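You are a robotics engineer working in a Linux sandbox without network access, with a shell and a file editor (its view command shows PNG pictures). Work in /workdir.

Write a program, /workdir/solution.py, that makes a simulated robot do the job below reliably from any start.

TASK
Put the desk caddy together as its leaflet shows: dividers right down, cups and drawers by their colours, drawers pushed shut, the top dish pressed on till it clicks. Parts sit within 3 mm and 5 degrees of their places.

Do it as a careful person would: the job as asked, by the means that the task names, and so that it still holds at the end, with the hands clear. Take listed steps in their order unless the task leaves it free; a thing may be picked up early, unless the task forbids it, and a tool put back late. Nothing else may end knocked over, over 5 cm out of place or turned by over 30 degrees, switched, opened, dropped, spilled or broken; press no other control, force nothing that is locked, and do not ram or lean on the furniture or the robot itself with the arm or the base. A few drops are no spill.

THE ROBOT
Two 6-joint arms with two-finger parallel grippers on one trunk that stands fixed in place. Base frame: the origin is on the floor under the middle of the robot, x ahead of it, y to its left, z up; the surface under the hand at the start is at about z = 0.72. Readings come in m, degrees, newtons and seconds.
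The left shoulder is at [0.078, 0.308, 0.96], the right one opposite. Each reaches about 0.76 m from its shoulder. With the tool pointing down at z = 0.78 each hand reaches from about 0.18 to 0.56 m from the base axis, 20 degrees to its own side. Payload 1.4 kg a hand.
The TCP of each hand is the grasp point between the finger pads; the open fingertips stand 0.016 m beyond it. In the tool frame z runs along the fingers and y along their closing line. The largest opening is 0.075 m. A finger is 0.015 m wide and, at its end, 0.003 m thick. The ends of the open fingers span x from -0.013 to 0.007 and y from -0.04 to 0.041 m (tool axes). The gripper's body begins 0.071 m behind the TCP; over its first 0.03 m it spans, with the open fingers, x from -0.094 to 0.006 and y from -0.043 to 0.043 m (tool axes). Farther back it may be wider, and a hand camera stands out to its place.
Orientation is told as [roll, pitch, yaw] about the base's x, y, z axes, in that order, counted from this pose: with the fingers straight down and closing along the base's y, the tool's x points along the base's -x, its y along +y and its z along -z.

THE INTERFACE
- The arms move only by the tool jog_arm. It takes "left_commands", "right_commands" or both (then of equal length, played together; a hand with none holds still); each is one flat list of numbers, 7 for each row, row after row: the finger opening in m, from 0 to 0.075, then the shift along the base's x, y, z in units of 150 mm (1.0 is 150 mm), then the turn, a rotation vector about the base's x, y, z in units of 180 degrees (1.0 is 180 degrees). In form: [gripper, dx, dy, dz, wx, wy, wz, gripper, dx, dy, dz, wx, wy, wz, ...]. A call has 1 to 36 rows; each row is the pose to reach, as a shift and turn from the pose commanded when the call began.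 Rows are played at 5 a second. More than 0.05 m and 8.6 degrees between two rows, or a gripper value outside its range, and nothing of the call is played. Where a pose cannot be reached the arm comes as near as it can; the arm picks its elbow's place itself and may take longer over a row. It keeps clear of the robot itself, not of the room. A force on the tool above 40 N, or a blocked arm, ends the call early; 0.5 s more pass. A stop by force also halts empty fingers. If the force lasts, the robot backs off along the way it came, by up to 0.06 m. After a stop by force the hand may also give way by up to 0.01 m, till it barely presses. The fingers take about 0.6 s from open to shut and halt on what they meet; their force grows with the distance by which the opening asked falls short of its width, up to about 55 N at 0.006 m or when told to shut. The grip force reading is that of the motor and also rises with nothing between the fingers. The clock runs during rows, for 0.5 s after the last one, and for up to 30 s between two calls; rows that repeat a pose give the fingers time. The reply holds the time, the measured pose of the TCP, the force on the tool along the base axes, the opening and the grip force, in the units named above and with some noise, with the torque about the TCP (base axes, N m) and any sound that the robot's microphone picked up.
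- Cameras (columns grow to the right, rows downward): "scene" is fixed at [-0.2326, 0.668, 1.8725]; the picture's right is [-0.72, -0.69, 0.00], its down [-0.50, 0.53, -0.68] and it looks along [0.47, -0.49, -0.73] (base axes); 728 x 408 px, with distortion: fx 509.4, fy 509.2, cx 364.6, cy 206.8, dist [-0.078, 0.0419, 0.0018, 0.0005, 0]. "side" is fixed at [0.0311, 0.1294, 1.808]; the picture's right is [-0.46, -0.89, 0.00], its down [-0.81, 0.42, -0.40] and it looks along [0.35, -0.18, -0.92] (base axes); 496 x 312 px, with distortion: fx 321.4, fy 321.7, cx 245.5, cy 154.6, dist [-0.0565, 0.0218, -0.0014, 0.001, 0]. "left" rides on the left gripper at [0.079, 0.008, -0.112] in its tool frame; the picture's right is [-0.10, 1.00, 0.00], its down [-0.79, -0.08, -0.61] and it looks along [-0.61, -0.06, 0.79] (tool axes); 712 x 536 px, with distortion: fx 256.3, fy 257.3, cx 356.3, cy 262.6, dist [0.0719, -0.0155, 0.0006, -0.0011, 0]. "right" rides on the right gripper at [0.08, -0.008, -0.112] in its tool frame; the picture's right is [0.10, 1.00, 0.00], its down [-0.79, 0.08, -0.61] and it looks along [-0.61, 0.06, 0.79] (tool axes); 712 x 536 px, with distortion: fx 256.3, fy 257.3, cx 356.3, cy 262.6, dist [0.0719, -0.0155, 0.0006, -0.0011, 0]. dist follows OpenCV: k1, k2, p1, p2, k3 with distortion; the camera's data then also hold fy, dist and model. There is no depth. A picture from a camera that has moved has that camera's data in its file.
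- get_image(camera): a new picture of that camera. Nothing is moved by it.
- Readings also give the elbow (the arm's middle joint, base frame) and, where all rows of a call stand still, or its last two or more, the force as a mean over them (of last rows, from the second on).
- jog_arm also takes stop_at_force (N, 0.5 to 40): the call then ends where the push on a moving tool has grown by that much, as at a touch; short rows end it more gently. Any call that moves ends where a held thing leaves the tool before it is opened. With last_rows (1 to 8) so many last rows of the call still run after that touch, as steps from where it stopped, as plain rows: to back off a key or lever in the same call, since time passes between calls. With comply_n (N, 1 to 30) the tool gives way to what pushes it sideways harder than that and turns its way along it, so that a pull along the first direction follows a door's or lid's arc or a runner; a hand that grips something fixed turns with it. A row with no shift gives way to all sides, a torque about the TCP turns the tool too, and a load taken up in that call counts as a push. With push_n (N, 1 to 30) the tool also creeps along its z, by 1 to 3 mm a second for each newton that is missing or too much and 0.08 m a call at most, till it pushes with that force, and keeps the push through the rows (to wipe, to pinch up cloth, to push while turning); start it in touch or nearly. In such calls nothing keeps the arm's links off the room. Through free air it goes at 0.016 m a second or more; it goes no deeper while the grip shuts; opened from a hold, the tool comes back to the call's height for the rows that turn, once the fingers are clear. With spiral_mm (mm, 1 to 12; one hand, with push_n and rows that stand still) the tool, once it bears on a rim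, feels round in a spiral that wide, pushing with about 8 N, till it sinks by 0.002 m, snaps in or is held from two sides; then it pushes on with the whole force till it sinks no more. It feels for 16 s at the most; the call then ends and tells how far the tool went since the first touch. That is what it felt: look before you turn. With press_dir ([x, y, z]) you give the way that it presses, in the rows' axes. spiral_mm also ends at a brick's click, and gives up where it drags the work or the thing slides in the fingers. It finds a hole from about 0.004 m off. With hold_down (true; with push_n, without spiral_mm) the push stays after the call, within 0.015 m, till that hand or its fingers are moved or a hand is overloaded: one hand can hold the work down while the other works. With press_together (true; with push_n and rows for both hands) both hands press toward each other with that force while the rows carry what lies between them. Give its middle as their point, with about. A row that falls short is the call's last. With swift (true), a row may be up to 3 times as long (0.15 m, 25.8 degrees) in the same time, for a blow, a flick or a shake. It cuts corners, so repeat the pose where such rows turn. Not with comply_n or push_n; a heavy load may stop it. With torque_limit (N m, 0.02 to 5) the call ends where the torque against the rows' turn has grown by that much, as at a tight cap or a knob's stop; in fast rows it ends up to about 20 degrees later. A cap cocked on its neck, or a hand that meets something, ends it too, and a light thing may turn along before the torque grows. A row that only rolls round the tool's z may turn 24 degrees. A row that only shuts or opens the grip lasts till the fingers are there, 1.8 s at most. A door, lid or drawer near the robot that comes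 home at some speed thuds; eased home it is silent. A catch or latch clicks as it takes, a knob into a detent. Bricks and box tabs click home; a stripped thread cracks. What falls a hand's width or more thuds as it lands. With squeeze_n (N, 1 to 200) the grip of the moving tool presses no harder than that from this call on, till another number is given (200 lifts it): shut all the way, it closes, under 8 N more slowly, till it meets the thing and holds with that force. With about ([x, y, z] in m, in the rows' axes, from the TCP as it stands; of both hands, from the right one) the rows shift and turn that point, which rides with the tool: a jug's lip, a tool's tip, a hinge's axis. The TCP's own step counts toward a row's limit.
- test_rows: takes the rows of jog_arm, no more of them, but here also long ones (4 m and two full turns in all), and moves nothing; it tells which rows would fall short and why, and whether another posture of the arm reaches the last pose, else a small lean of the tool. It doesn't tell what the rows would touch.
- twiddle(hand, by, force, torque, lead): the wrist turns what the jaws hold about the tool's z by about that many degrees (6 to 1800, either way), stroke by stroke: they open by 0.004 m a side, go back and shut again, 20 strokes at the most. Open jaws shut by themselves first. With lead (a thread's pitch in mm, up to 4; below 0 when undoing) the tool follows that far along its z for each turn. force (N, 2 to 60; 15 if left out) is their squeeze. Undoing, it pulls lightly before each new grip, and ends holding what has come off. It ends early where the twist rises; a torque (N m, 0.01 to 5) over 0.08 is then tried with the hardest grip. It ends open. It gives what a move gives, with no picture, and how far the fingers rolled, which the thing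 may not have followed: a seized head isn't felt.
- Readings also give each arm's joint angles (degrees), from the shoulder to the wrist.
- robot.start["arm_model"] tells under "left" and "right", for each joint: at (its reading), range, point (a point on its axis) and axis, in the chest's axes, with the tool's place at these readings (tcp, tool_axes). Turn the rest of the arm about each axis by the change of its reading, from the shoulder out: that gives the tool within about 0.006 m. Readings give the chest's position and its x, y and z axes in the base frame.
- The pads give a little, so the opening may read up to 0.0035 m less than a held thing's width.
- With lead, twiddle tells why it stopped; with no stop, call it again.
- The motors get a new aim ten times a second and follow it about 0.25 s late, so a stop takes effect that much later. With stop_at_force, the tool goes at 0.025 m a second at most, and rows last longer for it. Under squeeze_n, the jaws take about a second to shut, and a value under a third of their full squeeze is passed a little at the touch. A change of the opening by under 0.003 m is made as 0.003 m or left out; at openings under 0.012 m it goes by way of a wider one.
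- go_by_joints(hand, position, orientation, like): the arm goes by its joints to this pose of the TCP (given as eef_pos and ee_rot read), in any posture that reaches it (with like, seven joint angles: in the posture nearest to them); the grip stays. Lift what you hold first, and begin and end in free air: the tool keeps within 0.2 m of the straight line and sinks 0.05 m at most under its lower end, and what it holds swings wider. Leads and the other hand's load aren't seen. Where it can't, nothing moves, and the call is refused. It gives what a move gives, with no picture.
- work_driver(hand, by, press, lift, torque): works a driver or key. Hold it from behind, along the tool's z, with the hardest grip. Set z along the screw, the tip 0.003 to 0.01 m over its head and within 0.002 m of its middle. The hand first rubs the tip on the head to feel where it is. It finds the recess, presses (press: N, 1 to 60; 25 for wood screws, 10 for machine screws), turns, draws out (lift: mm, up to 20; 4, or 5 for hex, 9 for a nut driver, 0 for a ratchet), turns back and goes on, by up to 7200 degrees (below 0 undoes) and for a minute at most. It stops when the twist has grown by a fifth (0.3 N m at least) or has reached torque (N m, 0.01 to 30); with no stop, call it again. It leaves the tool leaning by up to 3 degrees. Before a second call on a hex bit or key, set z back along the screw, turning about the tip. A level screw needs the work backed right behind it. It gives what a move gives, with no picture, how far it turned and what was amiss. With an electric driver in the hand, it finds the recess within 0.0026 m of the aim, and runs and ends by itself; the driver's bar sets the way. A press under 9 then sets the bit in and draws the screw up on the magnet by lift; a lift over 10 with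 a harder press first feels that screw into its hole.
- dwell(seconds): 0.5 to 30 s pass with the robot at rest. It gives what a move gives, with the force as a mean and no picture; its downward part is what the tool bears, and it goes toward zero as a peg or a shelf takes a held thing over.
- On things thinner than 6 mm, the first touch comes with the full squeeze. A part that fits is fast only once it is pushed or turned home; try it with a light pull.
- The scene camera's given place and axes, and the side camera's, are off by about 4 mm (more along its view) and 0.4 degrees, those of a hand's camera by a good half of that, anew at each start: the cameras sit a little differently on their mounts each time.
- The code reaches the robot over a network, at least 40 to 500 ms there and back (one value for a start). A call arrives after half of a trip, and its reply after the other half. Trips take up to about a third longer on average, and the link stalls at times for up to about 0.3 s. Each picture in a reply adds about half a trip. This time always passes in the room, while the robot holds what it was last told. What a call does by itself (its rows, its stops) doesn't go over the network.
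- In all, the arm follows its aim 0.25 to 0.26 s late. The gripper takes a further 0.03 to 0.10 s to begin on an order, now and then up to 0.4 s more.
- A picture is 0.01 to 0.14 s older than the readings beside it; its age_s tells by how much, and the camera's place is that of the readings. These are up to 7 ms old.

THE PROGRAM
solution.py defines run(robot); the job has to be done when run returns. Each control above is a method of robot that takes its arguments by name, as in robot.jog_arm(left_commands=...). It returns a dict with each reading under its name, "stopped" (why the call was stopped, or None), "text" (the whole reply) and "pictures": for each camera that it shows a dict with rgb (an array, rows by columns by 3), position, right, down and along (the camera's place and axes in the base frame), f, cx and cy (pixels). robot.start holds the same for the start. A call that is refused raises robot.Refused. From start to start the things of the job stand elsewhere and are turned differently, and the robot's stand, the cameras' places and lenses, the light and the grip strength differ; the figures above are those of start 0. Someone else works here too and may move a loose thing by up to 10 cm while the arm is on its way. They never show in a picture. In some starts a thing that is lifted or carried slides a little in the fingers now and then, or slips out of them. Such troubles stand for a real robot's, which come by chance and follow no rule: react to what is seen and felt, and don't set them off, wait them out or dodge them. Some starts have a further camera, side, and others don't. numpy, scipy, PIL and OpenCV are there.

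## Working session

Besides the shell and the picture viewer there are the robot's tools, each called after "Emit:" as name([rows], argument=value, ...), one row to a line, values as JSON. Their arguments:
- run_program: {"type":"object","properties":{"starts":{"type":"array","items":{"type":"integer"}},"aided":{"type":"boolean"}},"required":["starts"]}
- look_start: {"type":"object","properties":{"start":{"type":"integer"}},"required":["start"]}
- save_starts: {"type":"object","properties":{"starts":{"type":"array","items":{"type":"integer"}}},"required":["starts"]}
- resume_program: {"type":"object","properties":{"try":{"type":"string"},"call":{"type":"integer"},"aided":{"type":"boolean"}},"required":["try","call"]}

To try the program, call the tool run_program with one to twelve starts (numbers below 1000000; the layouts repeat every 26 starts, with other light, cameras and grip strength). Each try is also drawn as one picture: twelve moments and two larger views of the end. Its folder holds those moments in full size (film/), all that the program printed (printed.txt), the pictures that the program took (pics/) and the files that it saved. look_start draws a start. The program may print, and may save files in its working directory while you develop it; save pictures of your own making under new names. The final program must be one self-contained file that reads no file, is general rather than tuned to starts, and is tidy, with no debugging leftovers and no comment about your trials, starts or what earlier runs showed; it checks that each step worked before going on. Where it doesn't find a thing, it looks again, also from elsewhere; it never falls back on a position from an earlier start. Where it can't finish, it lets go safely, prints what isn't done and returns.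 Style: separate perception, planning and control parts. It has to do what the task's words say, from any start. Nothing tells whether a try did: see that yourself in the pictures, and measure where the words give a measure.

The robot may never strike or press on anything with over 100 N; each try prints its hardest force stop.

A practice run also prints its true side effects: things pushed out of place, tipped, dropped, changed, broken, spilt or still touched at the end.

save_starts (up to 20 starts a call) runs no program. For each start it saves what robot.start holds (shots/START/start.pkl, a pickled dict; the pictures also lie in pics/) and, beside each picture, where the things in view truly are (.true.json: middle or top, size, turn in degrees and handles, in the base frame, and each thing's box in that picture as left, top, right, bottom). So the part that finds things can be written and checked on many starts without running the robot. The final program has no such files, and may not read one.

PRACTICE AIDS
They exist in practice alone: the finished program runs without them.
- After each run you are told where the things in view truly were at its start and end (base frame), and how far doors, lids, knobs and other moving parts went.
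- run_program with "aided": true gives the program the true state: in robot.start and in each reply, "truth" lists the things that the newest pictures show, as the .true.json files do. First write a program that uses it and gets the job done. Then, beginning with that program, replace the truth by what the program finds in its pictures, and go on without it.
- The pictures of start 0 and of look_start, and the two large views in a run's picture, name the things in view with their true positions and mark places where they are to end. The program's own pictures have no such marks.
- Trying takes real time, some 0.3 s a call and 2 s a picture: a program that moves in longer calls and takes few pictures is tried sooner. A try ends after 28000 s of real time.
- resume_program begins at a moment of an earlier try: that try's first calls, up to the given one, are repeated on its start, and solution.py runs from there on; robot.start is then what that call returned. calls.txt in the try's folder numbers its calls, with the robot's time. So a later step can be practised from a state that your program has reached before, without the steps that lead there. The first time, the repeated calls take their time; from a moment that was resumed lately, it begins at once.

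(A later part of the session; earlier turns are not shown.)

```bash
cd /workdir; cat src/4_control.py
```

```text
# ======================================================================== arm control

UPPER_ARM, FOREARM, WRIST_LINK = 264.0, (245.0, 0.0, 60.0), 74.0
FOREARM_LENGTH, FOREARM_BEND = norm(FOREARM), np.arctan2(FOREARM[2], FOREARM[0])
TOOL = np.array([44.0, 0.0, 166.2])
JOINT_LIMITS = np.radians([[-140, -88, -76, -88, -88, -118], [140, 118, 85, 88, 88, 118]])
FRICTION_LAG = np.radians([0.18, 0.62, 0.35, 0.26, 0.30, 0.20])
FRICTION_BUILD = np.radians(0.15)
STIFFNESS = np.array([80.0, 80.0, 80.0, 10.0, 10.0, 10.0]) * 1000
FULLY_OPEN = 75.0


class Setback(Exception):
    """A step went otherwise than planned."""


def spin(axis, angle):
    return Rotation.from_rotvec(np.eye(3)[axis] * angle).as_matrix()


class Arm:
    """One arm. Its poses are true ones: the readings, corrected by the calibration and the last picture."""

    def __init__(self, robot, side):
        self.robot, self.side = robot, side
        self.sign = 1 if side == 'left' else -1
        self.shoulder = np.array([60.0, 300.0 * self.sign, 960.0])
        self.offsets, self.local = np.zeros(6), np.eye(4)
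        self.fingers = [Thing('hand', Shape([finger_corners(s)], False), COLOURS['black'], self) for s in (-1, 1)]
        self.palm = Thing('hand', Shape([box(-97, 12, -66, 66, -170, -58)], False), COLOURS['black'], self)
        self.aim = self._read(robot.start)
        self.mount = self.told_mount = inv(self.aim) @ camera_pose(robot.start['pictures'][side])
        self.asked_opening, self.heard, self.lost = min(self.opening, FULLY_OPEN), '', False

    # ---- kinematics

    def forward(self, q):
        swing = spin(2, q[0])
        link = swing @ spin(1, q[1] + q[2] + q[3])
        axes = link @ spin(2, q[4]) @ spin(0, q[5]) @ spin(1, np.pi / 2)
        reach = [20, 0, 0] + spin(1, q[1]) @ [0, 0, UPPER_ARM] + spin(1, q[1] + q[2]) @ FOREARM
        return frame(axes, self.shoulder + swing @ reach + link @ [WRIST_LINK, 0, 0] + axes @ TOOL)

    def inverse(self, pose):
        """The joint angles for a pose; for one that is too far away the elbow bends backward, past its limit."""
        wrist = pose[:3, 3] - pose[:3, :3] @ TOOL - self.shoulder
        swing = np.arctan2(wrist[1], wrist[0])
        axes = spin(2, -swing) @ pose[:3, :3] @ spin(1, -np.pi / 2)
        pitch = np.arctan2(-axes[2, 0], axes[0, 0])
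        out, up = norm(wrist[:2]) - 20 - WRIST_LINK * np.cos(pitch), wrist[2] + WRIST_LINK * np.sin(pitch)
        cosine = (out ** 2 + up ** 2 - UPPER_ARM ** 2 - FOREARM_LENGTH ** 2) / (2 * UPPER_ARM * FOREARM_LENGTH)
        bend = np.arccos(max(cosine, -1)) if cosine <= 1 else 1 - cosine
        upper = np.arctan2(out, up) - np.arctan2(FOREARM_LENGTH * np.sin(bend),
                                                 UPPER_ARM + FOREARM_LENGTH * np.cos(bend))
        elbow = bend - np.pi / 2 + FOREARM_BEND
        return np.array([swing, upper, elbow, pitch - upper - elbow, np.arcsin(np.clip(axes[1, 0], -1, 1)),
                         np.arctan2(-axes[1, 2], axes[1, 1])])

    @property
    def pose(self):
        key = (self.joints + self.offsets).tobytes()
        if key != self._known[0]:
            self._known = key, self.forward(self.joints + self.offsets)
        return self._known[1] @ self.local

    _known = (None, None)

    @property
    def camera(self):
        return self.pose @ self.mount

    def joints_for(self, pose):
        return self.inverse(pose @ inv(self.local)) - self.offsets

    def ease(self, pose):
        """How many degrees a pose leaves to the nearest joint limit; below zero if the arm cannot take it."""
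        q = self.joints_for(pose)
        spare = np.minimum(q - JOINT_LIMITS[0], JOINT_LIMITS[1] - q) - np.radians([0, 0, 6, 0, 0, 0])
        spare[2] = min(spare[2], spare[2] + self.offsets[2])
        for tool in (pose, self.forward(q)):
            x, _, z = (tool @ self.mount)[:3, 3]
            spare = np.r_[spare, np.radians(max(x - 194, z - 950))]
        return np.degrees(spare.min())

    def yielding(self, pose, force):
        """The joint shifts that make the soft arm exert a force (N) at the TCP."""
        q = self.joints_for(pose)
        levers = np.array([self.forward(q + 1e-4 * e)[:3, 3] - self.forward(q)[:3, 3] for e in np.eye(6)]) / 1e-4
        return levers @ force / STIFFNESS

    # ---- calls to the robot

    def _read(self, reply):
        told = at(*np.array(reply[self.side + '_eef_pos']) * 1000, *reply[self.side + '_ee_rot']) @ FINGERS_DOWN
        self.joints, self.opening = self.inverse(told), reply[self.side + '_opening'] * 1000
        for finger, side in zip(self.fingers, (-1, 1)):
            finger.local = at(y=side * self.opening / 2)
        return told

    def picture(self):
        picture = self.robot.get_image(camera=self.side)['pictures'][self.side]
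        self.joints = self.inverse(camera_pose(picture) @ inv(self.told_mount))
        return picture

    def _play(self, joint_rows, **options):
        """Sends rows of joint aims, cut so that none is too long."""
        poses, last = [], self.aim
        for q in joint_rows:
            poses += line(last, self.forward(q), 48, 8.3)
            last = poses[-1]
        for first in range(0, len(poses), 36):
            rows = []
            for pose in poses[first:first + 36]:
                turn = Rotation.from_matrix(pose[:3, :3] @ self.aim[:3, :3].T).as_rotvec()
                rows += [self.asked_opening / 1000, *(pose - self.aim)[:3, 3] / 150, *turn / np.pi]
            reply = self.robot.jog_arm(**{self.side + '_commands': [float(v) for v in rows]}, **options)
            self.aim, told = pose, self._read(reply)
            self.heard += reply['text']
            dev_reply(self, reply, joint_rows)  #dev
            if reply['stopped'] or 'as far as the arm can' in reply['text']:
                self.aim = told
                self.lost |= 'left the' in str(reply['stopped'])
                raise Setback(f"the {self.side} arm stopped: {reply['stopped'] or 'out of reach'}")

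    def jump(self, pose):
        """Goes to a pose high over the desk by the robot's own joint move, which also sets the aim anew."""
        self.local = np.eye(4)
        aim = self.forward(self.joints_for(pose))
        angles = Rotation.from_matrix((aim @ FINGERS_DOWN)[:3, :3]).as_euler('xyz', degrees=True)
        self._read(self.robot.go_by_joints(hand=self.side, position=(aim[:3, 3] / 1000).tolist(),
                                           orientation=angles.tolist()))
        self.aim = aim

    # ---- motions

    def _follow(self, joint_rows):
        """Follows a path with the aims ahead of it by as much as each joint's friction holds it back."""
        lead, rows = self.inverse(self.aim) - self.joints, []
        for last, q in zip([self.joints, *joint_rows], joint_rows):
            lead = np.clip(lead + FRICTION_LAG * (q - last) / FRICTION_BUILD, -FRICTION_LAG, FRICTION_LAG)
            rows.append(q + lead)
        self._play(rows)

    def go(self, *poses, pace=25.0):
        """Moves through free air by way of some poses; the pace is in mm a row."""
        rows, last = [], self.joints
        for pose in poses:
            if self.ease(pose) < -5:
                raise Setback(f'the {self.side} arm cannot reach a pose')
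            q = self.joints_for(pose)
            distance, angle = apart(self.forward(last), self.forward(q))
            count = int(max(distance / pace, angle / pace * 4, 1)) + 1
            rows += list(np.linspace(last, q, count + 1)[1:])
            last = q
        self._follow(rows + rows[-1:])

    def glide(self, *poses, pace=3.0):
        """Moves along straight lines, slowing down at the end."""
        path = [self.pose]
        for pose in poses:
            path += line(path[-1], pose, pace, pace / 2)
        rows = [self.joints_for(p) for p in path]
        self._follow(rows[1:-1] + [rows[-1] + (rows[-2] - rows[-1]) * rest for rest in (0.5, 0.2, 0)])

    def settle(self, pose, close_enough):
        """Corrects the tool toward a pose till a test of the tool's pose is passed. Tells whether it was."""
        for _ in range(5):
            if close_enough(self.pose):
                return True
            self.glide(pose, pace=2)
        return close_enough(self.pose)

    def press(self, pose, force):
        """Builds up a force against something that the tool touches at a pose, and keeps it."""
        push, q = self.yielding(pose, force), self.joints_for(pose)
        self._follow(np.linspace(q, q + push, 4 + int(norm(force) / 3))[1:])

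    def relax(self):
        """Brings the aim back to where the tool is."""
        self._play(np.linspace(self.inverse(self.aim), self.joints, 4)[1:])

    def grip(self, opening, squeeze=None):
        self.asked_opening, self.lost = float(np.clip(opening, 0, FULLY_OPEN)), False
        self._play([self.inverse(self.aim)] * 4, **({'squeeze_n': squeeze} if squeeze else {}))
```

```bash
cd /workdir; cat src/5_job.py
```

```text
# ======================================================================== planning

CARRY_HEIGHT = 118.0
WORK_PLACE = (508.0, -90.0)
POSTS = {'left': tool_pose(-125, -125, 195, heading=42, tilt=35),
         'right': tool_pose(95, -160, 160, heading=163, tilt=40)}
FINGERTIP = np.array([-2.0, 0.0, 16.0])
BODY_VIEWS = ((-20, -15, 180, 0, 22), (-40, -50, 180, 70, 20), (-110, -70, 180, 35, 40), (-10, 10, 200, -30, 25))
TRAY_VIEWS = ((40, 20, 165, 0, 22), (-10, 20, 175, 60, 20), (-10, -20, 175, -45, 20))


@dataclass
class Handling:
    """How a kind of part is held and put in.

    grasps: tool poses in the part's axes, the best first.
    way: the part's poses in the axes of its seat, from just outside to where it is let go.
    guided: how far before the way's end it can be let go, if the fingers get no farther.
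    slack: how far its leading corners may be off that way, along each axis.
    play: the doubt about its pose once it is in."""
    side: str
    width: float
    squeeze: float
    grasps: list
    way: list
    guided: float
    slack: tuple
    play: np.ndarray
    leans: tuple = (0,)

    @property
    def ahead(self):
        return unit((self.way[-1] - self.way[0])[:3, 3] * (np.array(self.slack) > 3.5))

    def depth(self, place):
        """How far along the way a place is."""
        return (place - self.way[0])[:3, 3] @ self.ahead

    def place(self, depth):
        depths, poses = [self.depth(p) for p in self.way], np.array([untwist(p) for p in self.way])
        beyond = depth - np.clip(depth, depths[0], depths[-1])
        return at(*self.ahead * beyond) @ twist([np.interp(depth, depths, column) for column in poses.T])


def handling_of(part):
    top = part.shape.high[2]
    if 'long' in part.name:
        rim = 50 + (top - 54) * 0.72
        return Handling('right', 3, 50, [tool_pose(0, 0, top - 11, 180, tilt) for tilt in (18, 25, 32)],
                        [at(1, 0, rim + 12), at(-2, 0, rim + 6, pitch=0.5), at(-2, 0, rim - 3, pitch=0.5),
                         at(-0.5, 0, rim - 17), at()], 25, (2, 0.8, 4),
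                        doubt((0.5, 0.5, 1.5), (0.5, 0.7, 0.3)), tuple(range(0, 21, 2)))
    if 'cross' in part.name:
        return Handling('right', 3, 50, [tool_pose(0, -7, 54, 90, tilt) for tilt in (18, 21)],
                        [at(0, -3, 80), at(0, -3, 70), at(0, -1, 62), at(0, 1.5, 48), at(0, 1.5, 36), at(0, 0, 28), at()],
                        21, (1, 2, 4), doubt((0.5, 0.5, 1.5), (0.7, 0.7, 0.7)))
    if 'cup' in part.name:
        rim = 74 if 'blue' in part.name else 55
        return Handling('right', 54, 25, [tool_pose(0, 0, top - 1, 90, tilt) for tilt in (14, 19, 24, 30)],
                        [at(z=rim + 8), at()], 20, (1.2, 1.2, 4), doubt((1.2, 1.2, 1.5), 1.0))
    if 'drawer' in part.name:
        return Handling('left', 53, 22, [tool_pose(0, -42, 22, 90, tilt) for tilt in (30, 26, 22, 34)],
                        [at(0, -122, 0.5), at(0, -66, 0.5)], 12, (1, 4, 1), doubt((0.6, 4, 0.6), 0.6))
    return Handling('left', 53, 18, [tool_pose(0, 0, 26, 90, tilt) for tilt in (16, 21, 26, 31)],
                    [at(z=14), at(z=2)], 0, (1, 1, 4), doubt((1, 1, 2), (1.2, 2, 1)))


def within(goal, distance):
    """A test for being near a pose."""
    return lambda pose: apart(pose, goal)[0] < distance


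def comfortable(arm, pose):
    """The pose, drawn toward the shoulder and tilted outward as far as the arm needs."""
    outward = unit(np.r_[pose[:2, 3] - arm.shoulder[:2], 0])
    for _ in range(30):
        if arm.ease(pose) > 4:
            break
        if (pose @ arm.mount)[0, 3] < 200:
            pose = at(x=3) @ pose
        else:
            turn = Rotation.from_rotvec(np.cross(outward, [0, 0, 1]) * np.radians(1.0)).as_matrix()
            pose = frame(turn @ pose[:3, :3], pose[:3, 3] - 2 * outward)
    return pose


def raised(arm, pose, height):
    """A pose that the arm can take over this one, with the TCP at least so high over the desk."""
    return comfortable(arm, at(z=max(0, DESK + height - pose[2, 3])) @ pose)


def choose_grasp(arm, part, handling, seat):
    """The grasp, and the lean given to the part, that the arm can best take at the part and at its seat."""
    def cost(option):
        (rank, grasp), lean = option
        taken = part.pose @ at(roll=lean) @ grasp
        ease = min(arm.ease(taken), arm.ease(at(z=15) @ taken) + 4,
                   *(arm.ease(seat @ place @ grasp) for place in (handling.way[0], handling.way[-1])))
        return rank + 0.5 * lean + 0.4 * max(0, 14 - ease) + 4 * max(0, 3 - ease)
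    (_, grasp), lean = min(itertools.product(enumerate(handling.grasps), handling.leans), key=cost)
    return grasp, lean


def clearance(points, tray):
    """The least distance on the desk from some points to a tray."""
    beyond = np.abs(apply(inv(tray.pose), points)[:, :2]) - tray.shape.high[:2]
    return beyond.max(1).min()


def awkwardness(pose, trays):
    """How ill a place of the body suits both arms and leaves room in front of the drawers' slots."""
    outline = [(x, y, 0) for x in (-120, 120) for y in (-60, 0, 60)] + [(x, -185, 0) for x in (-138, -42)]
    room = min(clearance(apply(pose, outline), tray) for tray in trays)
    return (((pose[0, 3] - WORK_PLACE[0]) / 12) ** 2 + ((yaw_of(pose) - WORK_PLACE[1]) / 8) ** 2
            + ((pose[1, 3] + 40) / 70) ** 2 + (max(0, 22 - room) / 8) ** 2)


def choose_work_place(pose, trays):
    def cost(place):
        distance, angle = apart(pose, place)
        return awkwardness(place, trays) + (distance / 50) ** 2 + (angle / 30) ** 2
    places = [at(x, pose[1, 3] + dy, DESK, yaw=yaw)
              for x in range(500, 525, 3) for dy in range(-100, 101, 5) for yaw in range(-102, -77, 2)]
    return min(places, key=cost)


# ======================================================================== the job


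class Assembler:
    def __init__(self, robot):
        self.kit = Kit()
        self.arms = {side: Arm(robot, side) for side in ('right', 'left')}
        self.scene = Scene(self.kit, list(self.arms.values()))
        self.body = self.kit.body
        self.trays = {'right': self.kit.dividers_tray, 'left': self.kit.drawers_tray}
        self.home = None

    def other(self, arm):
        return self.arms['left' if arm.side == 'right' else 'right']

    def seat(self, part):
        return self.body.pose @ self.kit.seats[part.name]

    def offset(self, part):
        """The part's pose in the axes of its seat."""
        return inv(self.seat(part)) @ part.pose

    # ---- getting about

    def safe_height(self, arm):
        """How high over the desk the TCP must be for the hand and its load to pass over everything."""
        loads = [apply(p.pose, p.shape.corners)[:, 2].min() for p in self.kit.parts if p.parent is arm]
        return max([150] + [CARRY_HEIGHT + arm.pose[2, 3] - low for low in loads])

    def travel(self, arm, pose, pace=25.0):
        """Rises, crosses over and comes down to a pose."""
        height = self.safe_height(arm)
        rise = raised(arm, arm.pose, height)
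        arm.local = np.eye(4)
        arm.go(rise, raised(arm, pose, height), pose, pace=pace)

    def park(self, arm):
        pose = tool_pose(340, 310 * arm.sign, 960, tilt=10)
        if apart(arm.pose, pose)[0] > 40:
            self.travel(arm, pose)

    def post(self, arm):
        """Sets a hand where its camera watches the other hand's work."""
        pose = comfortable(arm, self.body.pose @ POSTS[arm.side])
        if apart(arm.pose, pose)[0] > 20:
            if norm(self.other(arm).pose[:2, 3] - pose[:2, 3]) < 260:
                self.park(self.other(arm))
            self.travel(arm, pose)

    def lookouts(self, arm, x, y):
        """Takes a hand to one place after another from which it sees the desk round a point."""
        heading = np.clip(np.degrees(np.arctan2(y - arm.shoulder[1], x - arm.shoulder[0])), -25, 25)
        for dx, dy in ((0, 0), (-50, 0), (0, 90), (0, -90), (60, 0)):
            pose = at(x + dx, y + dy, 970, yaw=heading) @ tool_pose(-80, 0, 0, tilt=12)
            self.travel(arm, comfortable(arm, pose))
            yield x + dx, y + dy

    # ---- finding things

    def find_base(self, arm, base, x, y):
        """Finds the body or a tray round a point."""
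        if not any(self.scene.discover(arm, base, *place) for place in self.lookouts(arm, x, y)):
            raise Setback(f'the {base.name} was not found')

    def survey(self):
        """Finds the body and the trays, and calibrates each arm from several views of them."""
        for arm in self.arms.values():
            arm.jump(tool_pose(340, 310 * arm.sign, 980, tilt=10))
        for arm in self.arms.values():
            self.survey_base(arm, self.body, -30, BODY_VIEWS)
            self.survey_base(arm, self.trays[arm.side], 280 * arm.sign, TRAY_VIEWS)
            self.park(arm)
        self.home = self.body.pose

    def survey_base(self, arm, base, y, views):
        for _ in range(3):
            self.find_base(arm, base, 505, y)
            seen = [self.scene.sight(arm, base)]
            for dx, dy, z, heading, tilt in views:
                place = at(*base.pose[:3, 3]) @ tool_pose(dx, -dy * arm.sign, z, -heading * arm.sign, tilt)
                self.travel(arm, comfortable(arm, place))
                seen.append(self.scene.sight(arm, base))
            if sum(seen) >= 3 and any(seen[-2:]):
                return
            self.scene.forget(base)
        raise Setback(f'the {base.name} could not be measured')

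    def check_body(self, arm):
        """Makes sure where the body is, looking for it widely if it has moved."""
        fit = self.scene.look([arm], self.body, base_doubt=flat_doubt(6, 3))
        if fit.saw(self.body) and fit.amount[self.body] > 120:
            return
        before = self.body.pose
        self.park(self.other(arm))
        self.find_base(arm, self.body, *before[:2, 3])
        if apart(before, self.body.pose)[0] > 20:
            self.home = self.body.pose

    def find_part(self, arm, part):
        """Finds a part that is not where it was."""
        tray = self.trays[arm.side]
        self.park(self.other(arm))
        for place in self.lookouts(arm, *part.pose[:2, 3]):
            if not self.scene.look([arm], tray, base_doubt=flat_doubt(6, 3)).saw(tray, 0.35):
                self.scene.discover(arm, tray, *tray.pose[:2, 3])
            if part.parent is tray and self.scene.look([arm], tray, part, [flat_doubt(6, 4)]).saw(part, 0.5):
                return
            if self.scene.seek(arm, part, *place):
                return
        raise Setback(f'the {part.name} was not found')

    # ---- the body

    def shift_body(self, goal):
        """Slides the body over the desk by its tower."""
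        arm = self.arms['left']
        self.park(self.other(arm))
        grasps = [tool_pose(TOWER_X, 0, 96, 90, tilt) for tilt in range(24, 61, 6)]
        grasp = max(grasps, key=lambda g: min(16, arm.ease(at(z=30) @ self.body.pose @ g), arm.ease(goal @ g)))
        arm.grip(FULLY_OPEN)
        self.travel(arm, raised(arm, self.body.pose @ grasp, 160))
        self.close_in(arm, self.body, None, grasp, 140)
        arm.grip(0, 25)
        held = inv(arm.pose) @ self.body.pose
        arm.glide(goal @ grasp, pace=4)
        arm.relax()
        slid = arm.pose @ held
        self.body.local = at(*slid[:2, 3], DESK, yaw=yaw_of(slid))
        arm.grip(FULLY_OPEN)
        arm.glide(raised(arm, arm.pose, 160), pace=10)
        self.check_body(arm)

    def make_handy(self):
        """Slides the body to where both arms work well on it, unless it stands there."""
        trays = list(self.trays.values())
        for _ in range(2):
            goal = choose_work_place(self.body.pose, trays)
            dev_say('body', dev_pose(self.body.pose), awkwardness(self.body.pose, trays), dev_pose(goal), awkwardness(goal, trays))  #dev
            if awkwardness(self.body.pose, trays) < awkwardness(goal, trays) + 3:
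                return
            self.shift_body(goal)

    # ---- picking up

    def close_in(self, arm, base, part, grasp, hover):
        """Brings the open fingers down round a part, or the body, looking again on the way."""
        thing = part or base
        for height, slack in ((hover, 6), (hover - 30, 4), (0, 4), (0, 2)):
            if not self.scene.look([arm], base, part, [doubt((3, 3, 1), (0.5, 0.5, 2))]).saw(thing, 0.33):
                raise Setback(f'the {thing.name} is not where it was')
            goal = raised(arm, thing.pose @ grasp, height)
            if slack > 2:
                arm.glide(goal, pace=6)
            if not arm.settle(goal, within(goal, slack)) and apart(arm.pose, goal)[0] > 4:
                raise Setback(f'the fingers met something near the {thing.name}')

    def pick(self, arm, part, handling):
        base = part.parent or self.trays[arm.side]
        grasp, lean = choose_grasp(arm, part, handling, self.seat(part))
        dev_say('grasp', part.name, 'lean', lean, 'tilt', np.degrees(np.arccos(-grasp[2, 2])), 'ease', arm.ease(part.pose @ at(roll=lean) @ grasp))  #dev
        top = apply(part.pose, part.shape.corners)[:, 2].max() - DESK
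        arm.grip(handling.width + 22 + 1.6 * lean)
        self.travel(arm, raised(arm, part.pose @ at(roll=lean) @ grasp, top + 75))
        self.close_in(arm, base, part, at(roll=lean) @ grasp, top + 55)
        arm.grip(0, handling.squeeze)
        dev_say('gripped', arm.opening, untwist(inv(part.pose @ at(roll=lean) @ grasp) @ arm.pose))  #dev
        if abs(arm.opening - handling.width + 1) > 3:
            raise Setback(f'the fingers missed the {part.name}')
        lifted = part.pose @ at(roll=lean) @ at(z=25) @ grasp
        part.parent, part.local = arm, inv(grasp)
        if base is self.body:
            self.withdraw(arm, part, handling)
        else:
            arm.glide(lifted, pace=4)

    # ---- putting in

    def holding_at(self, part, place):
        """The tool pose that holds a part at a place, in the axes of its seat."""
        return self.seat(part) @ place @ inv(part.local)

    def measure_held(self, arm, part, slide=2.0, turn=1.5):
        """Measures the held part against the body with both cameras; it may have slid or turned between the pads."""
        pads = inv(part.local) @ at(z=8)
        doubts = [doubt((k * slide, 1.2, k * slide), (0.7, k * turn, 0.7), pads) for k in (1, 2.5, 5)]
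        fit = self.scene.look([arm, self.other(arm)], self.body, part, doubts)
        if not fit.saw(self.body) or not fit.saw(part, 0.33):
            raise Setback(f'the {part.name} or the body was not seen')

    def line_up(self, arm, part, start):
        """Carries a held part to just outside its seat."""
        if 'drawer' in part.name:
            lift = 45 - self.kit.seats[part.name][2, 3]
            front = self.holding_at(part, at(0, -22, max(lift, 0)) @ start)
            rise = raised(arm, arm.pose, front[2, 3] - DESK)
            arm.local = np.eye(4)
            arm.go(rise, comfortable(arm, at(y=rise[1, 3] - front[1, 3]) @ front), comfortable(arm, front), pace=15)
            approach = [at(0, -8, 0) @ start]
        else:
            clear = at(x=4 * ('long' in part.name)) @ start
            lift = max(22, CARRY_HEIGHT - 5 - (self.kit.seats[part.name] @ start)[2, 3])
            self.travel(arm, comfortable(arm, self.holding_at(part, at(z=lift) @ clear)))
            approach = [at(z=8) @ clear]
        self.measure_held(arm, part, 4, 2)
        arm.glide(*[self.holding_at(part, place) for place in approach + [start]], pace=4)

    def aim_part(self, arm, part, handling, place):
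        """Brings the leading corners of a held part to where they are at a place."""
        corners = box(*np.c_[part.shape.low, part.shape.high].ravel())
        corners = corners[np.argsort(corners @ handling.ahead)[4:]]

        def close_enough(tool):
            miss = apply(inv(self.seat(part)) @ tool @ part.local, corners) - apply(place, corners)
            DEV['log'].write(f' {np.abs(miss / handling.slack).max():.1f}')  #dev
            return np.abs(miss / handling.slack).max() < 1
        arm.settle(self.holding_at(part, place), close_enough)

    def advance(self, arm, part, handling, depth, aside):
        """Feeds a held part on from a depth, a little aside of its way at first. Tells whether it got to the end."""
        end = handling.depth(handling.way[-1]) + 3
        self.aim_part(arm, part, handling, at(*aside) @ handling.place(depth))
        while depth < end:
            depths = np.linspace(depth, min(depth + 12, end), 5)[1:]
            arm.glide(*[self.holding_at(part, at(*aside) @ handling.place(d)) for d in depths], pace=3.2)
            if 'drawer' in part.name:
                self.measure_held(arm, part)
            depth, aside = depths[-1], aside * 0.7
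            dev_say('  way', handling.place(depth)[:3, 3], dev_pose(inv(handling.place(depth)) @ self.offset(part)))  #dev
            reached = handling.depth(self.offset(part))
            if depth - reached > 6.5:
                return reached > end - 3 - handling.guided
        return True

    def withdraw(self, arm, part, handling, depth=0.0):
        """Takes a held part back along its way to a depth."""
        now = self.offset(part)
        arm.glide(self.holding_at(part, at(*handling.ahead * min(0, depth - handling.depth(now))) @ now), pace=4)

    def insert(self, arm, part, handling):
        """Feeds a part in. Where it catches, it is drawn back, measured and tried again, more and more aside."""
        self.line_up(arm, part, handling.way[0])
        depth = 0.0
        for attempt in range(12):
            self.measure_held(arm, part)
            aside = RANDOM.uniform(-1, 1, 3) * (np.array(handling.slack) < 1.5) * min(2.0, 0.5 * max(0, attempt - 1))
            if self.advance(arm, part, handling, depth, aside):
                break
            depth = 0.0 if attempt % 3 == 2 else max(0.0, handling.depth(self.offset(part)) - 7)
            self.withdraw(arm, part, handling, depth)
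        else:
            raise Setback(f'the {part.name} did not go in')
        if 'drawer' not in part.name:
            arm.press(arm.pose, np.array([0, 0, -4.0]))
        dev_say('  bottom', dev_pose(self.offset(part)))  #dev
        arm.relax()
        part.parent, part.local = self.body, self.kit.seats[part.name] @ (
            self.offset(part) if 'drawer' in part.name else handling.way[-1])
        arm.grip(handling.width + 14)
        arm.glide(raised(arm, at(z=45) @ arm.pose, 0), pace=8)

    # ---- pushing home

    def with_fingertip(self, point, tilt):
        """The tool pose that sets the shut fingertips at a point of the body."""
        return self.body.pose @ tool_pose(*point, 90, tilt) @ at(*-FINGERTIP)

    def shut_drawer(self, arm, part):
        self.measure_placed(arm, part)
        x, y, z = apply(part.local, (0, -71, 14))
        arm.grip(0, 20)
        start = self.with_fingertip((x, y - 12, z), 45)
        arm.go(at(z=35) @ start)
        arm.glide(start, pace=6)
        arm.settle(start, within(start, 2))
        arm.glide(self.with_fingertip((x, -71 + 3, z), 45), pace=4)
        dev_say('  pushed', dev_pose(inv(self.with_fingertip((x, -71, z), 45)) @ arm.pose))  #dev
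        arm.glide(self.with_fingertip((x, -71 - 25, z + 10), 45), pace=8)
        arm.go(self.with_fingertip((x, -120, 125), 30))
        part.local = self.kit.seats[part.name]

    def press_dish(self, arm, part):
        arm.grip(0, 20)
        tilt = max((10, 14, 18, 22), key=lambda t: min(12, arm.ease(self.with_fingertip((TOWER_X, 0, 125), t))))
        arm.go(self.with_fingertip((TOWER_X, 0, 125), tilt))
        touch = self.with_fingertip((TOWER_X, 0, 98), tilt)
        arm.glide(touch)
        arm.heard = ''
        for force in (12, 20, 28, 34):
            arm.press(touch, np.array([0, 0, -force]))
            dev_say('  press', force, dev_pose(inv(touch) @ arm.pose))  #dev
            if 'click' in arm.heard:
                break
        arm.relax()
        arm.glide(self.with_fingertip((TOWER_X, -20, 150), tilt + 8), pace=8)

    def measure_placed(self, arm, part):
        fit = self.scene.look([arm, self.other(arm)], self.body, part, [handling_of(part).play], flat_doubt(4, 2))
        if not fit.saw(self.body) or not fit.saw(part, 0.1):
            raise Setback(f'the {part.name} was not seen in the body')

    def is_seated(self, part):
        distance, angle = apart(part.pose, self.seat(part))
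        dev_say('SEATED?', part.name, distance, angle, dev_truth(self, part))  #dev
        return distance < 5 and angle < 3.5

    # ---- the whole job

    def fit_part(self, part):
        """Takes a part from whatever state it is in to its seat."""
        handling = handling_of(part)
        arm = self.arms[handling.side]
        if part.parent is not self.arms['left']:
            self.make_handy()
        self.post(self.other(arm))
        if part.parent is not arm:
            self.pick(arm, part, handling)
        self.insert(arm, part, handling)
        if 'drawer' in part.name:
            self.shut_drawer(arm, part)
        if 'dish' in part.name:
            self.press_dish(arm, part)
        self.measure_placed(arm, part)
        if not self.is_seated(part):
            raise Setback(f'the {part.name} is not right home')

    def recover(self, part):
        """After a setback: frees the hands and finds out where things are."""
        handling = handling_of(part)
        arm = self.arms[handling.side]
        for hand in self.arms.values():
            hand.relax()
            if part.parent is not hand and hand.asked_opening == 0:
                hand.grip(hand.opening + 14)
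            hand.glide(raised(hand, hand.pose, self.safe_height(hand)), pace=8)
        if part.parent is arm and (arm.lost or abs(arm.opening - handling.width + 1) > 3):
            part.put(part.pose, None)
            arm.grip(FULLY_OPEN)
        self.park(self.other(arm))
        self.check_body(self.other(arm) if part.parent is arm else arm)
        if part.parent not in (arm, self.body):
            self.find_part(arm, part)

    def persist(self, part):
        for attempt in range(6):
            try:
                if attempt:
                    self.recover(part)
                self.fit_part(part)
                return True
            except Setback as setback:
                print(f'Setback: {setback}.')
                dev_say('SETBACK', setback)  #dev
                if attempt >= 2: return False  #dev
        return False

    def assemble(self):
        self.survey()
        done = list(itertools.takewhile(self.persist, self.kit.parts))
        for arm in self.arms.values():
            self.park(arm)
        print('Not done:', ', '.join(p.name for p in self.kit.parts if p not in done) or 'nothing')


def run(robot):
    Assembler(robot).assemble()
```

```bash
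cd /workdir; cat dev/hooks.py dev/build.py dev/lg.sh dev/rp.py dev/ev.py; ls runs | tail -30
```

```text
# ---------------------------------------------------------------- development hooks
import pickle, time, traceback, copy
np.set_printoptions(precision=1, suppress=True, linewidth=220)
DEV = dict(truth={}, calls=0, t=0, log=open('dev.txt', 'w'), looks=[], moves=[], job=None)
TN = {'caddy body': 'body', 'caddy dividers tray': 'dividers tray', 'caddy drawers tray': 'drawers tray', 'blue pen cup': 'blue cup', 'pink clip cup': 'pink cup', 'red caddy drawer': 'red drawer', 'yellow caddy drawer': 'yellow drawer', 'green caddy drawer': 'green drawer', 'caddy top dish': 'top dish'}
class DevRobot:
    def __init__(s, r): s.r = r; s.start = r.start; s.Refused = r.Refused
    def __getattr__(s, n):
        def call(**k):
            DEV['calls'] += 1; rep = getattr(s.r, n)(**k); DEV['t'] = rep.get('t', DEV['t'])
            if rep.get('truth'):
                got = {}
                for t in rep['truth']: got.setdefault(TN.get(t['name'], t['name']), []).append(t)
                DEV['truth'].update(got)
            if n == 'get_image': rep['pictures'][k['camera']]['call'] = DEV['calls']; DEV['pic_' + k['camera']] = {a: b for a, b in rep['pictures'][k['camera']].items() if a != 'rgb'}
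            return rep
        return call
def dev_say(*a):
    print(f"[{DEV['calls']} {DEV['t']:.0f}s]", *[f'{v:.1f}' if isinstance(v, float) else v for v in a], file=DEV['log'], flush=True)
def dev_pose(M): return np.r_[M[:3, 3], Rotation.from_matrix(M[:3, :3]).as_euler('xyz', degrees=True)]
def dev_reply(arm, r, rows):
    DEV['moves'].append(dict(call=DEV['calls'], side=arm.side, rows=np.array(rows), q=arm.joints, t=r['t'], f=r[arm.side + '_ft_force'], opening=arm.opening, offsets=arm.offsets))
    ex = [l for l in r['text'].split('\n') if l.strip() and not l.startswith(('left_', 'right_', 'chest', 't:', 'left joints', 'right joints', 'truth'))]
    if ex or r['stopped']: dev_say('   REPLY', r['stopped'], [e[:200] for e in ex if e != r['stopped']], r[arm.side + '_ft_force'], arm.opening, dev_pose(arm.pose)[:3])
def dev_settle(arm, pose, probe, k):
    DEV['log'].write(f"{'' if k else '    settle'} {norm(apply(arm.pose, probe) - apply(pose, probe), axis=1).max():.1f}")
def dev_truth(job, part):
    b = DEV['truth'].get('body'); ts = DEV['truth'].get('sloped cross divider' if 'cross' in part.name else part.name)
    if not b or not ts: return ''
    B = at(*np.array(b[0]['centre'][:2]) * 1e3, DESK, yaw=b[0]['yaw']); S = inv(B @ job.kit.seats[part.name])
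    d, t = min(((apply(S, np.array(t['centre']) * 1e3) - part.shape.middle, t) for t in ts), key=lambda p: norm(p[0]))
    return f"true {d} yaw {t['yaw'] - b[0]['yaw']:.0f} tilt {t.get('tilt')}"
def dev_state():
    job = DEV['job']; k = job.kit; things = [k.body, k.dividers_tray, k.drawers_tray] + k.parts
    return dict(things={t.name: (getattr(t.parent, 'name', None) or getattr(t.parent, 'side', None), t.local) for t in things},
                arms={s: {f: copy.copy(getattr(a, f)) for f in ('joints', 'offsets', 'mount', 'told_mount', 'local', 'opening', 'aim', 'asked_opening')} for s, a in job.arms.items()}, known=[t.name for t in job.scene.known], home=job.home)
def dev_name(n): return getattr(n, 'name', None) or n.side
def dev_before(views, stages, doubts):
    DEV['before'] = dict(state=dev_state(), stages=[([t.name for t in g], [v.owner.side for v in vs]) for g, vs in stages], doubts={dev_name(n): d for n, d in doubts.items()})
def dev_fit(kind, views, fit, part=None):
    job = DEV['job']; DEV['looks'].append(dict(kind=kind, call=DEV['calls'], pics={v.owner.side: DEV['pic_' + v.owner.side] for v in views}, after=dev_state(), before=DEV.pop('before', None), truth=dict(DEV['truth']), support={t.name: s for t, s in fit.support.items()}))
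    msg = ' '.join(f'{t.name[:7]}={s:.2f}/{fit.amount[t]:.0f}' for t, s in fit.support.items() if kind == 'sight' and t.parent is None or kind != 'sight' and (t is part or t.parent is None))
    if part is not None:
        was = DEV['looks'][-1]['before']['state']['things']; mv = dev_pose(inv(was[part.name][1]) @ part.local); mb = dev_pose(inv(was['body'][1]) @ job.body.local)[[0, 1, 5]]; msg += f" moved {mv}" * int(abs(mv).max() > .8) + f" body {mb}" * int(abs(mb).max() > .8)
        if part.parent and part.parent not in job.trays.values(): msg += f' | {dev_pose(inv(job.seat(part)) @ part.pose)} {dev_truth(job, part)}'
    dev_say(' ', kind, msg)
def run(robot):
    t0 = time.process_time()
    try:
        DEV['job'] = job = Assembler(DevRobot(robot)); job.assemble()
    except Exception:
        dev_say('CRASH', traceback.format_exc()); print('CRASH', traceback.format_exc()[-600:])
    dev_say('END cpu', time.process_time() - t0); pickle.dump(DEV['looks'], open('looks.pkl', 'wb')); pickle.dump(DEV['moves'], open('moves.pkl', 'wb'))
import glob,sys
s=''.join(open(f).read() for f in sorted(glob.glob('/workdir/src/[1-9]_*.py')))
if 'final' in sys.argv: s=''.join(l for l in s.splitlines(True) if not l.rstrip().endswith('#dev'))
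else: s+=open('/workdir/dev/hooks.py').read()
compile(s,'solution.py','exec'); open('/workdir/solution.py','w').write(s); print(len(s.splitlines()),'lines')
#!/bin/bash
# lg.sh RUN FROM TO [pattern]: compact log between calls
f=$(ls -d /workdir/runs/$1* | head -1)/dev.txt
sed -E 's/^([ 0-9.]+)(\[[0-9]+ [0-9]+s\])/\2 (\1)/' $f | awk -v a=${2:-0} -v b=${3:-99999} '{ if (match($0,/^\[[0-9]+/)) n=substr($0,2,RLENGTH-1)+0; if (n>=a && n<=b) print }' | sed -E 's/ [0-9]+s\]/]/; s/ +/ /g; s/\[ /[/g; s/ \]/]/g; s/-0\. /0 /g; s/\. / /g; s/\.\]/]/g; s/ tilt 0$//' | grep -E "${4:-.}" | cut -c1-${W:-220}
"""replay of looks"""
exec(open('/workdir/dev/off.py').read())
import json,os,copy
from PIL import Image
def dev_pose(M): return np.r_[M[:3, 3], Rotation.from_matrix(M[:3, :3]).as_euler('xyz', degrees=True)]
def dev_say(*a): pass
def dev_fit(*a,**k): pass
def dev_before(*a,**k): pass
def dev_reply(*a,**k): pass
class Run:
    def __init__(s,name):
        s.dir=sorted(glob.glob(f'/workdir/runs/{name}*'))[0]; s.looks=pickle.load(open(s.dir+'/looks.pkl','rb'))
        s.files=[f for f in sorted(glob.glob(s.dir+'/pics/*.json'),key=lambda f:int(os.path.basename(f).split('_')[0])) if not os.path.basename(f).startswith('000') and 'true' not in f]
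        s.pos=np.array([np.r_[j['position'],j['along'],j['age_s']] for j in (json.load(open(f)) for f in s.files)])
        s.kit=Kit(); s.things={t.name:t for t in [s.kit.body,s.kit.dividers_tray,s.kit.drawers_tray]+s.kit.parts}
        class R: pass
        r=R(); r.start={'pictures':{}}
        for h in('left','right'):
            r.start.update({h+'_eef_pos':[.3,.3 if h=='left' else -.3,1],h+'_ee_rot':[0,0,0],h+'_opening':.075}); r.start['pictures'][h]=json.load(open(s.dir+f'/pics/000_{h}.json'))
        s.arms={h:Arm(r,h) for h in('right','left')}; s.scene=Scene(s.kit,list(s.arms.values()))
    def at(s,call):
        return next(l for l in s.looks if l['call']>=call)
    def restore(s,st):
        for n,(p,l) in st['things'].items():
            s.things[n].parent=s.things.get(p) or s.arms.get(p); s.things[n].local=l.copy()
        for h,d in st['arms'].items():
            a=s.arms[h]
            for k,v in d.items(): setattr(a,k,copy.copy(v))
            for f,side in zip(a.fingers,(-1,1)): f.local=at(y=side*a.opening/2)
        s.scene.known=[s.things[n] for n in st['known']]
    def rgb(s,p):
        i=norm(s.pos-np.r_[p['position'],p['along'],p['age_s']],axis=1).argmin(); return np.array(Image.open(s.files[i][:-5]+'.png').convert('RGB'))
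    def views(s,l,when='after'):
        s.restore(l['after'] if when=='after' else l['before']['state']); out=[]
        for h,p in l['pics'].items():
            p=dict(p,rgb=s.rgb(p)); v=View(p,s.arms[h],s.scene.known+[t for a in s.arms.values() for t in(*a.fingers,a.palm)]); v.rgb=p['rgb']; out.append(v)
        return out
    def node(s,n): return s.things.get(n) or s.arms[n]
    def refit(s,l,**k):
        vs=s.views(l,'before'); b=l['before']
        return vs,fit_edges([([s.things[n] for n in g],[v for v in vs if v.owner.side in hs]) for g,hs in b['stages']],{s.node(n):d for n,d in b['doubts'].items()},**k)
    def show(s,vs,names,focus=None,sc=3,size=(640,520),raw=False):
        out=[]
        for v in vs:
            im=draw(v,v.rgb,[] if raw else [s.things[n] for n in names],sc); t=s.things[focus or names[-1]]
            c=(v.size-1-v.project(apply(t.pose,t.shape.middle)))*sc; x=int(np.clip(c[0]-size[0]/2,0,im.shape[1]-size[0])); y=int(np.clip(c[1]-size[1]/2,0,im.shape[0]-size[1]))
            out.append(im[y:y+size[1],x:x+size[0]])
        return out
"""evaluate held-part looks against truth: ev.py PATTERN RUN..."""
exec(open('/workdir/dev/rp.py').read())
import sys,re
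def err(r,l,n):
    p=r.things[n]; b=l['truth']['body'][0]; B=at(*np.array(b['centre'][:2])*1e3,DESK,yaw=b['yaw'])
    ts=l['truth'].get('sloped cross divider' if 'cross' in n else n); rel=inv(r.kit.body.pose)@p.pose
    e=min((apply(rel,p.shape.middle)-apply(inv(B),np.array(t['centre'])*1e3) for t in ts),key=norm); t=min(ts,key=lambda t:norm(apply(rel,p.shape.middle)-apply(inv(B),np.array(t['centre'])*1e3)))
    z=apply(rel,p.shape.corners)[:,2]; return np.r_[e,z.min()+DESK-t['foot_top_z'][0]*1e3,z.max()+DESK-t['foot_top_z'][1]*1e3]
def held(r,pat,per=4):
    cnt=Counter()
    for l in r.looks:
        b=l['before']
        if not b or len(l['pics'])<2: continue
        n=b['stages'][-1][0][0]
        if re.search(pat,n) and b['state']['things'][n][0] in('left','right') and cnt[n]<per:
            cnt[n]+=1; yield l,n
def redo(r,l,n):
    vs=r.views(l,'before'); it=iter(vs); r.scene.view=lambda arm:next(it); p=r.things[n]
    pads=inv(p.local)@at(z=8)
    return r.scene.look([v.owner for v in vs],r.kit.body,p,[doubt((k*3,1.2,k*3),(.7,k*2,.7),pads) for k in(1,2.5,5)])
if __name__=='__main__':
    res={}
    for rn in sys.argv[2:]:
        r=Run(rn)
        for l,n in held(r,sys.argv[1],3):
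            f=redo(r,l,n); res.setdefault(n,[]).append(np.r_[err(r,l,n),f.support[r.things[n]]*10,f.support[r.kit.body]*10])
    for n,v in res.items(): v=np.array(v); print(f'{n:20s}',len(v),'mean',v.mean(0).round(1),'sd',v.std(0).round(1),'max',abs(v[:,:3]).max().round(1))
010_start6
010_start7
010_start9
011_start7
012_start1
012_start5
013_start1
013_start5
014_start1
014_start12
014_start5
015_start12
016_start1
016_start12
017_start1
017_start5
018_start5
019_start1
019_start5
020_start1
020_start12
020_start3
020_start5
021_start3
022_start1
022_start12
022_start4
022_start5
022_start6
022_start8
```

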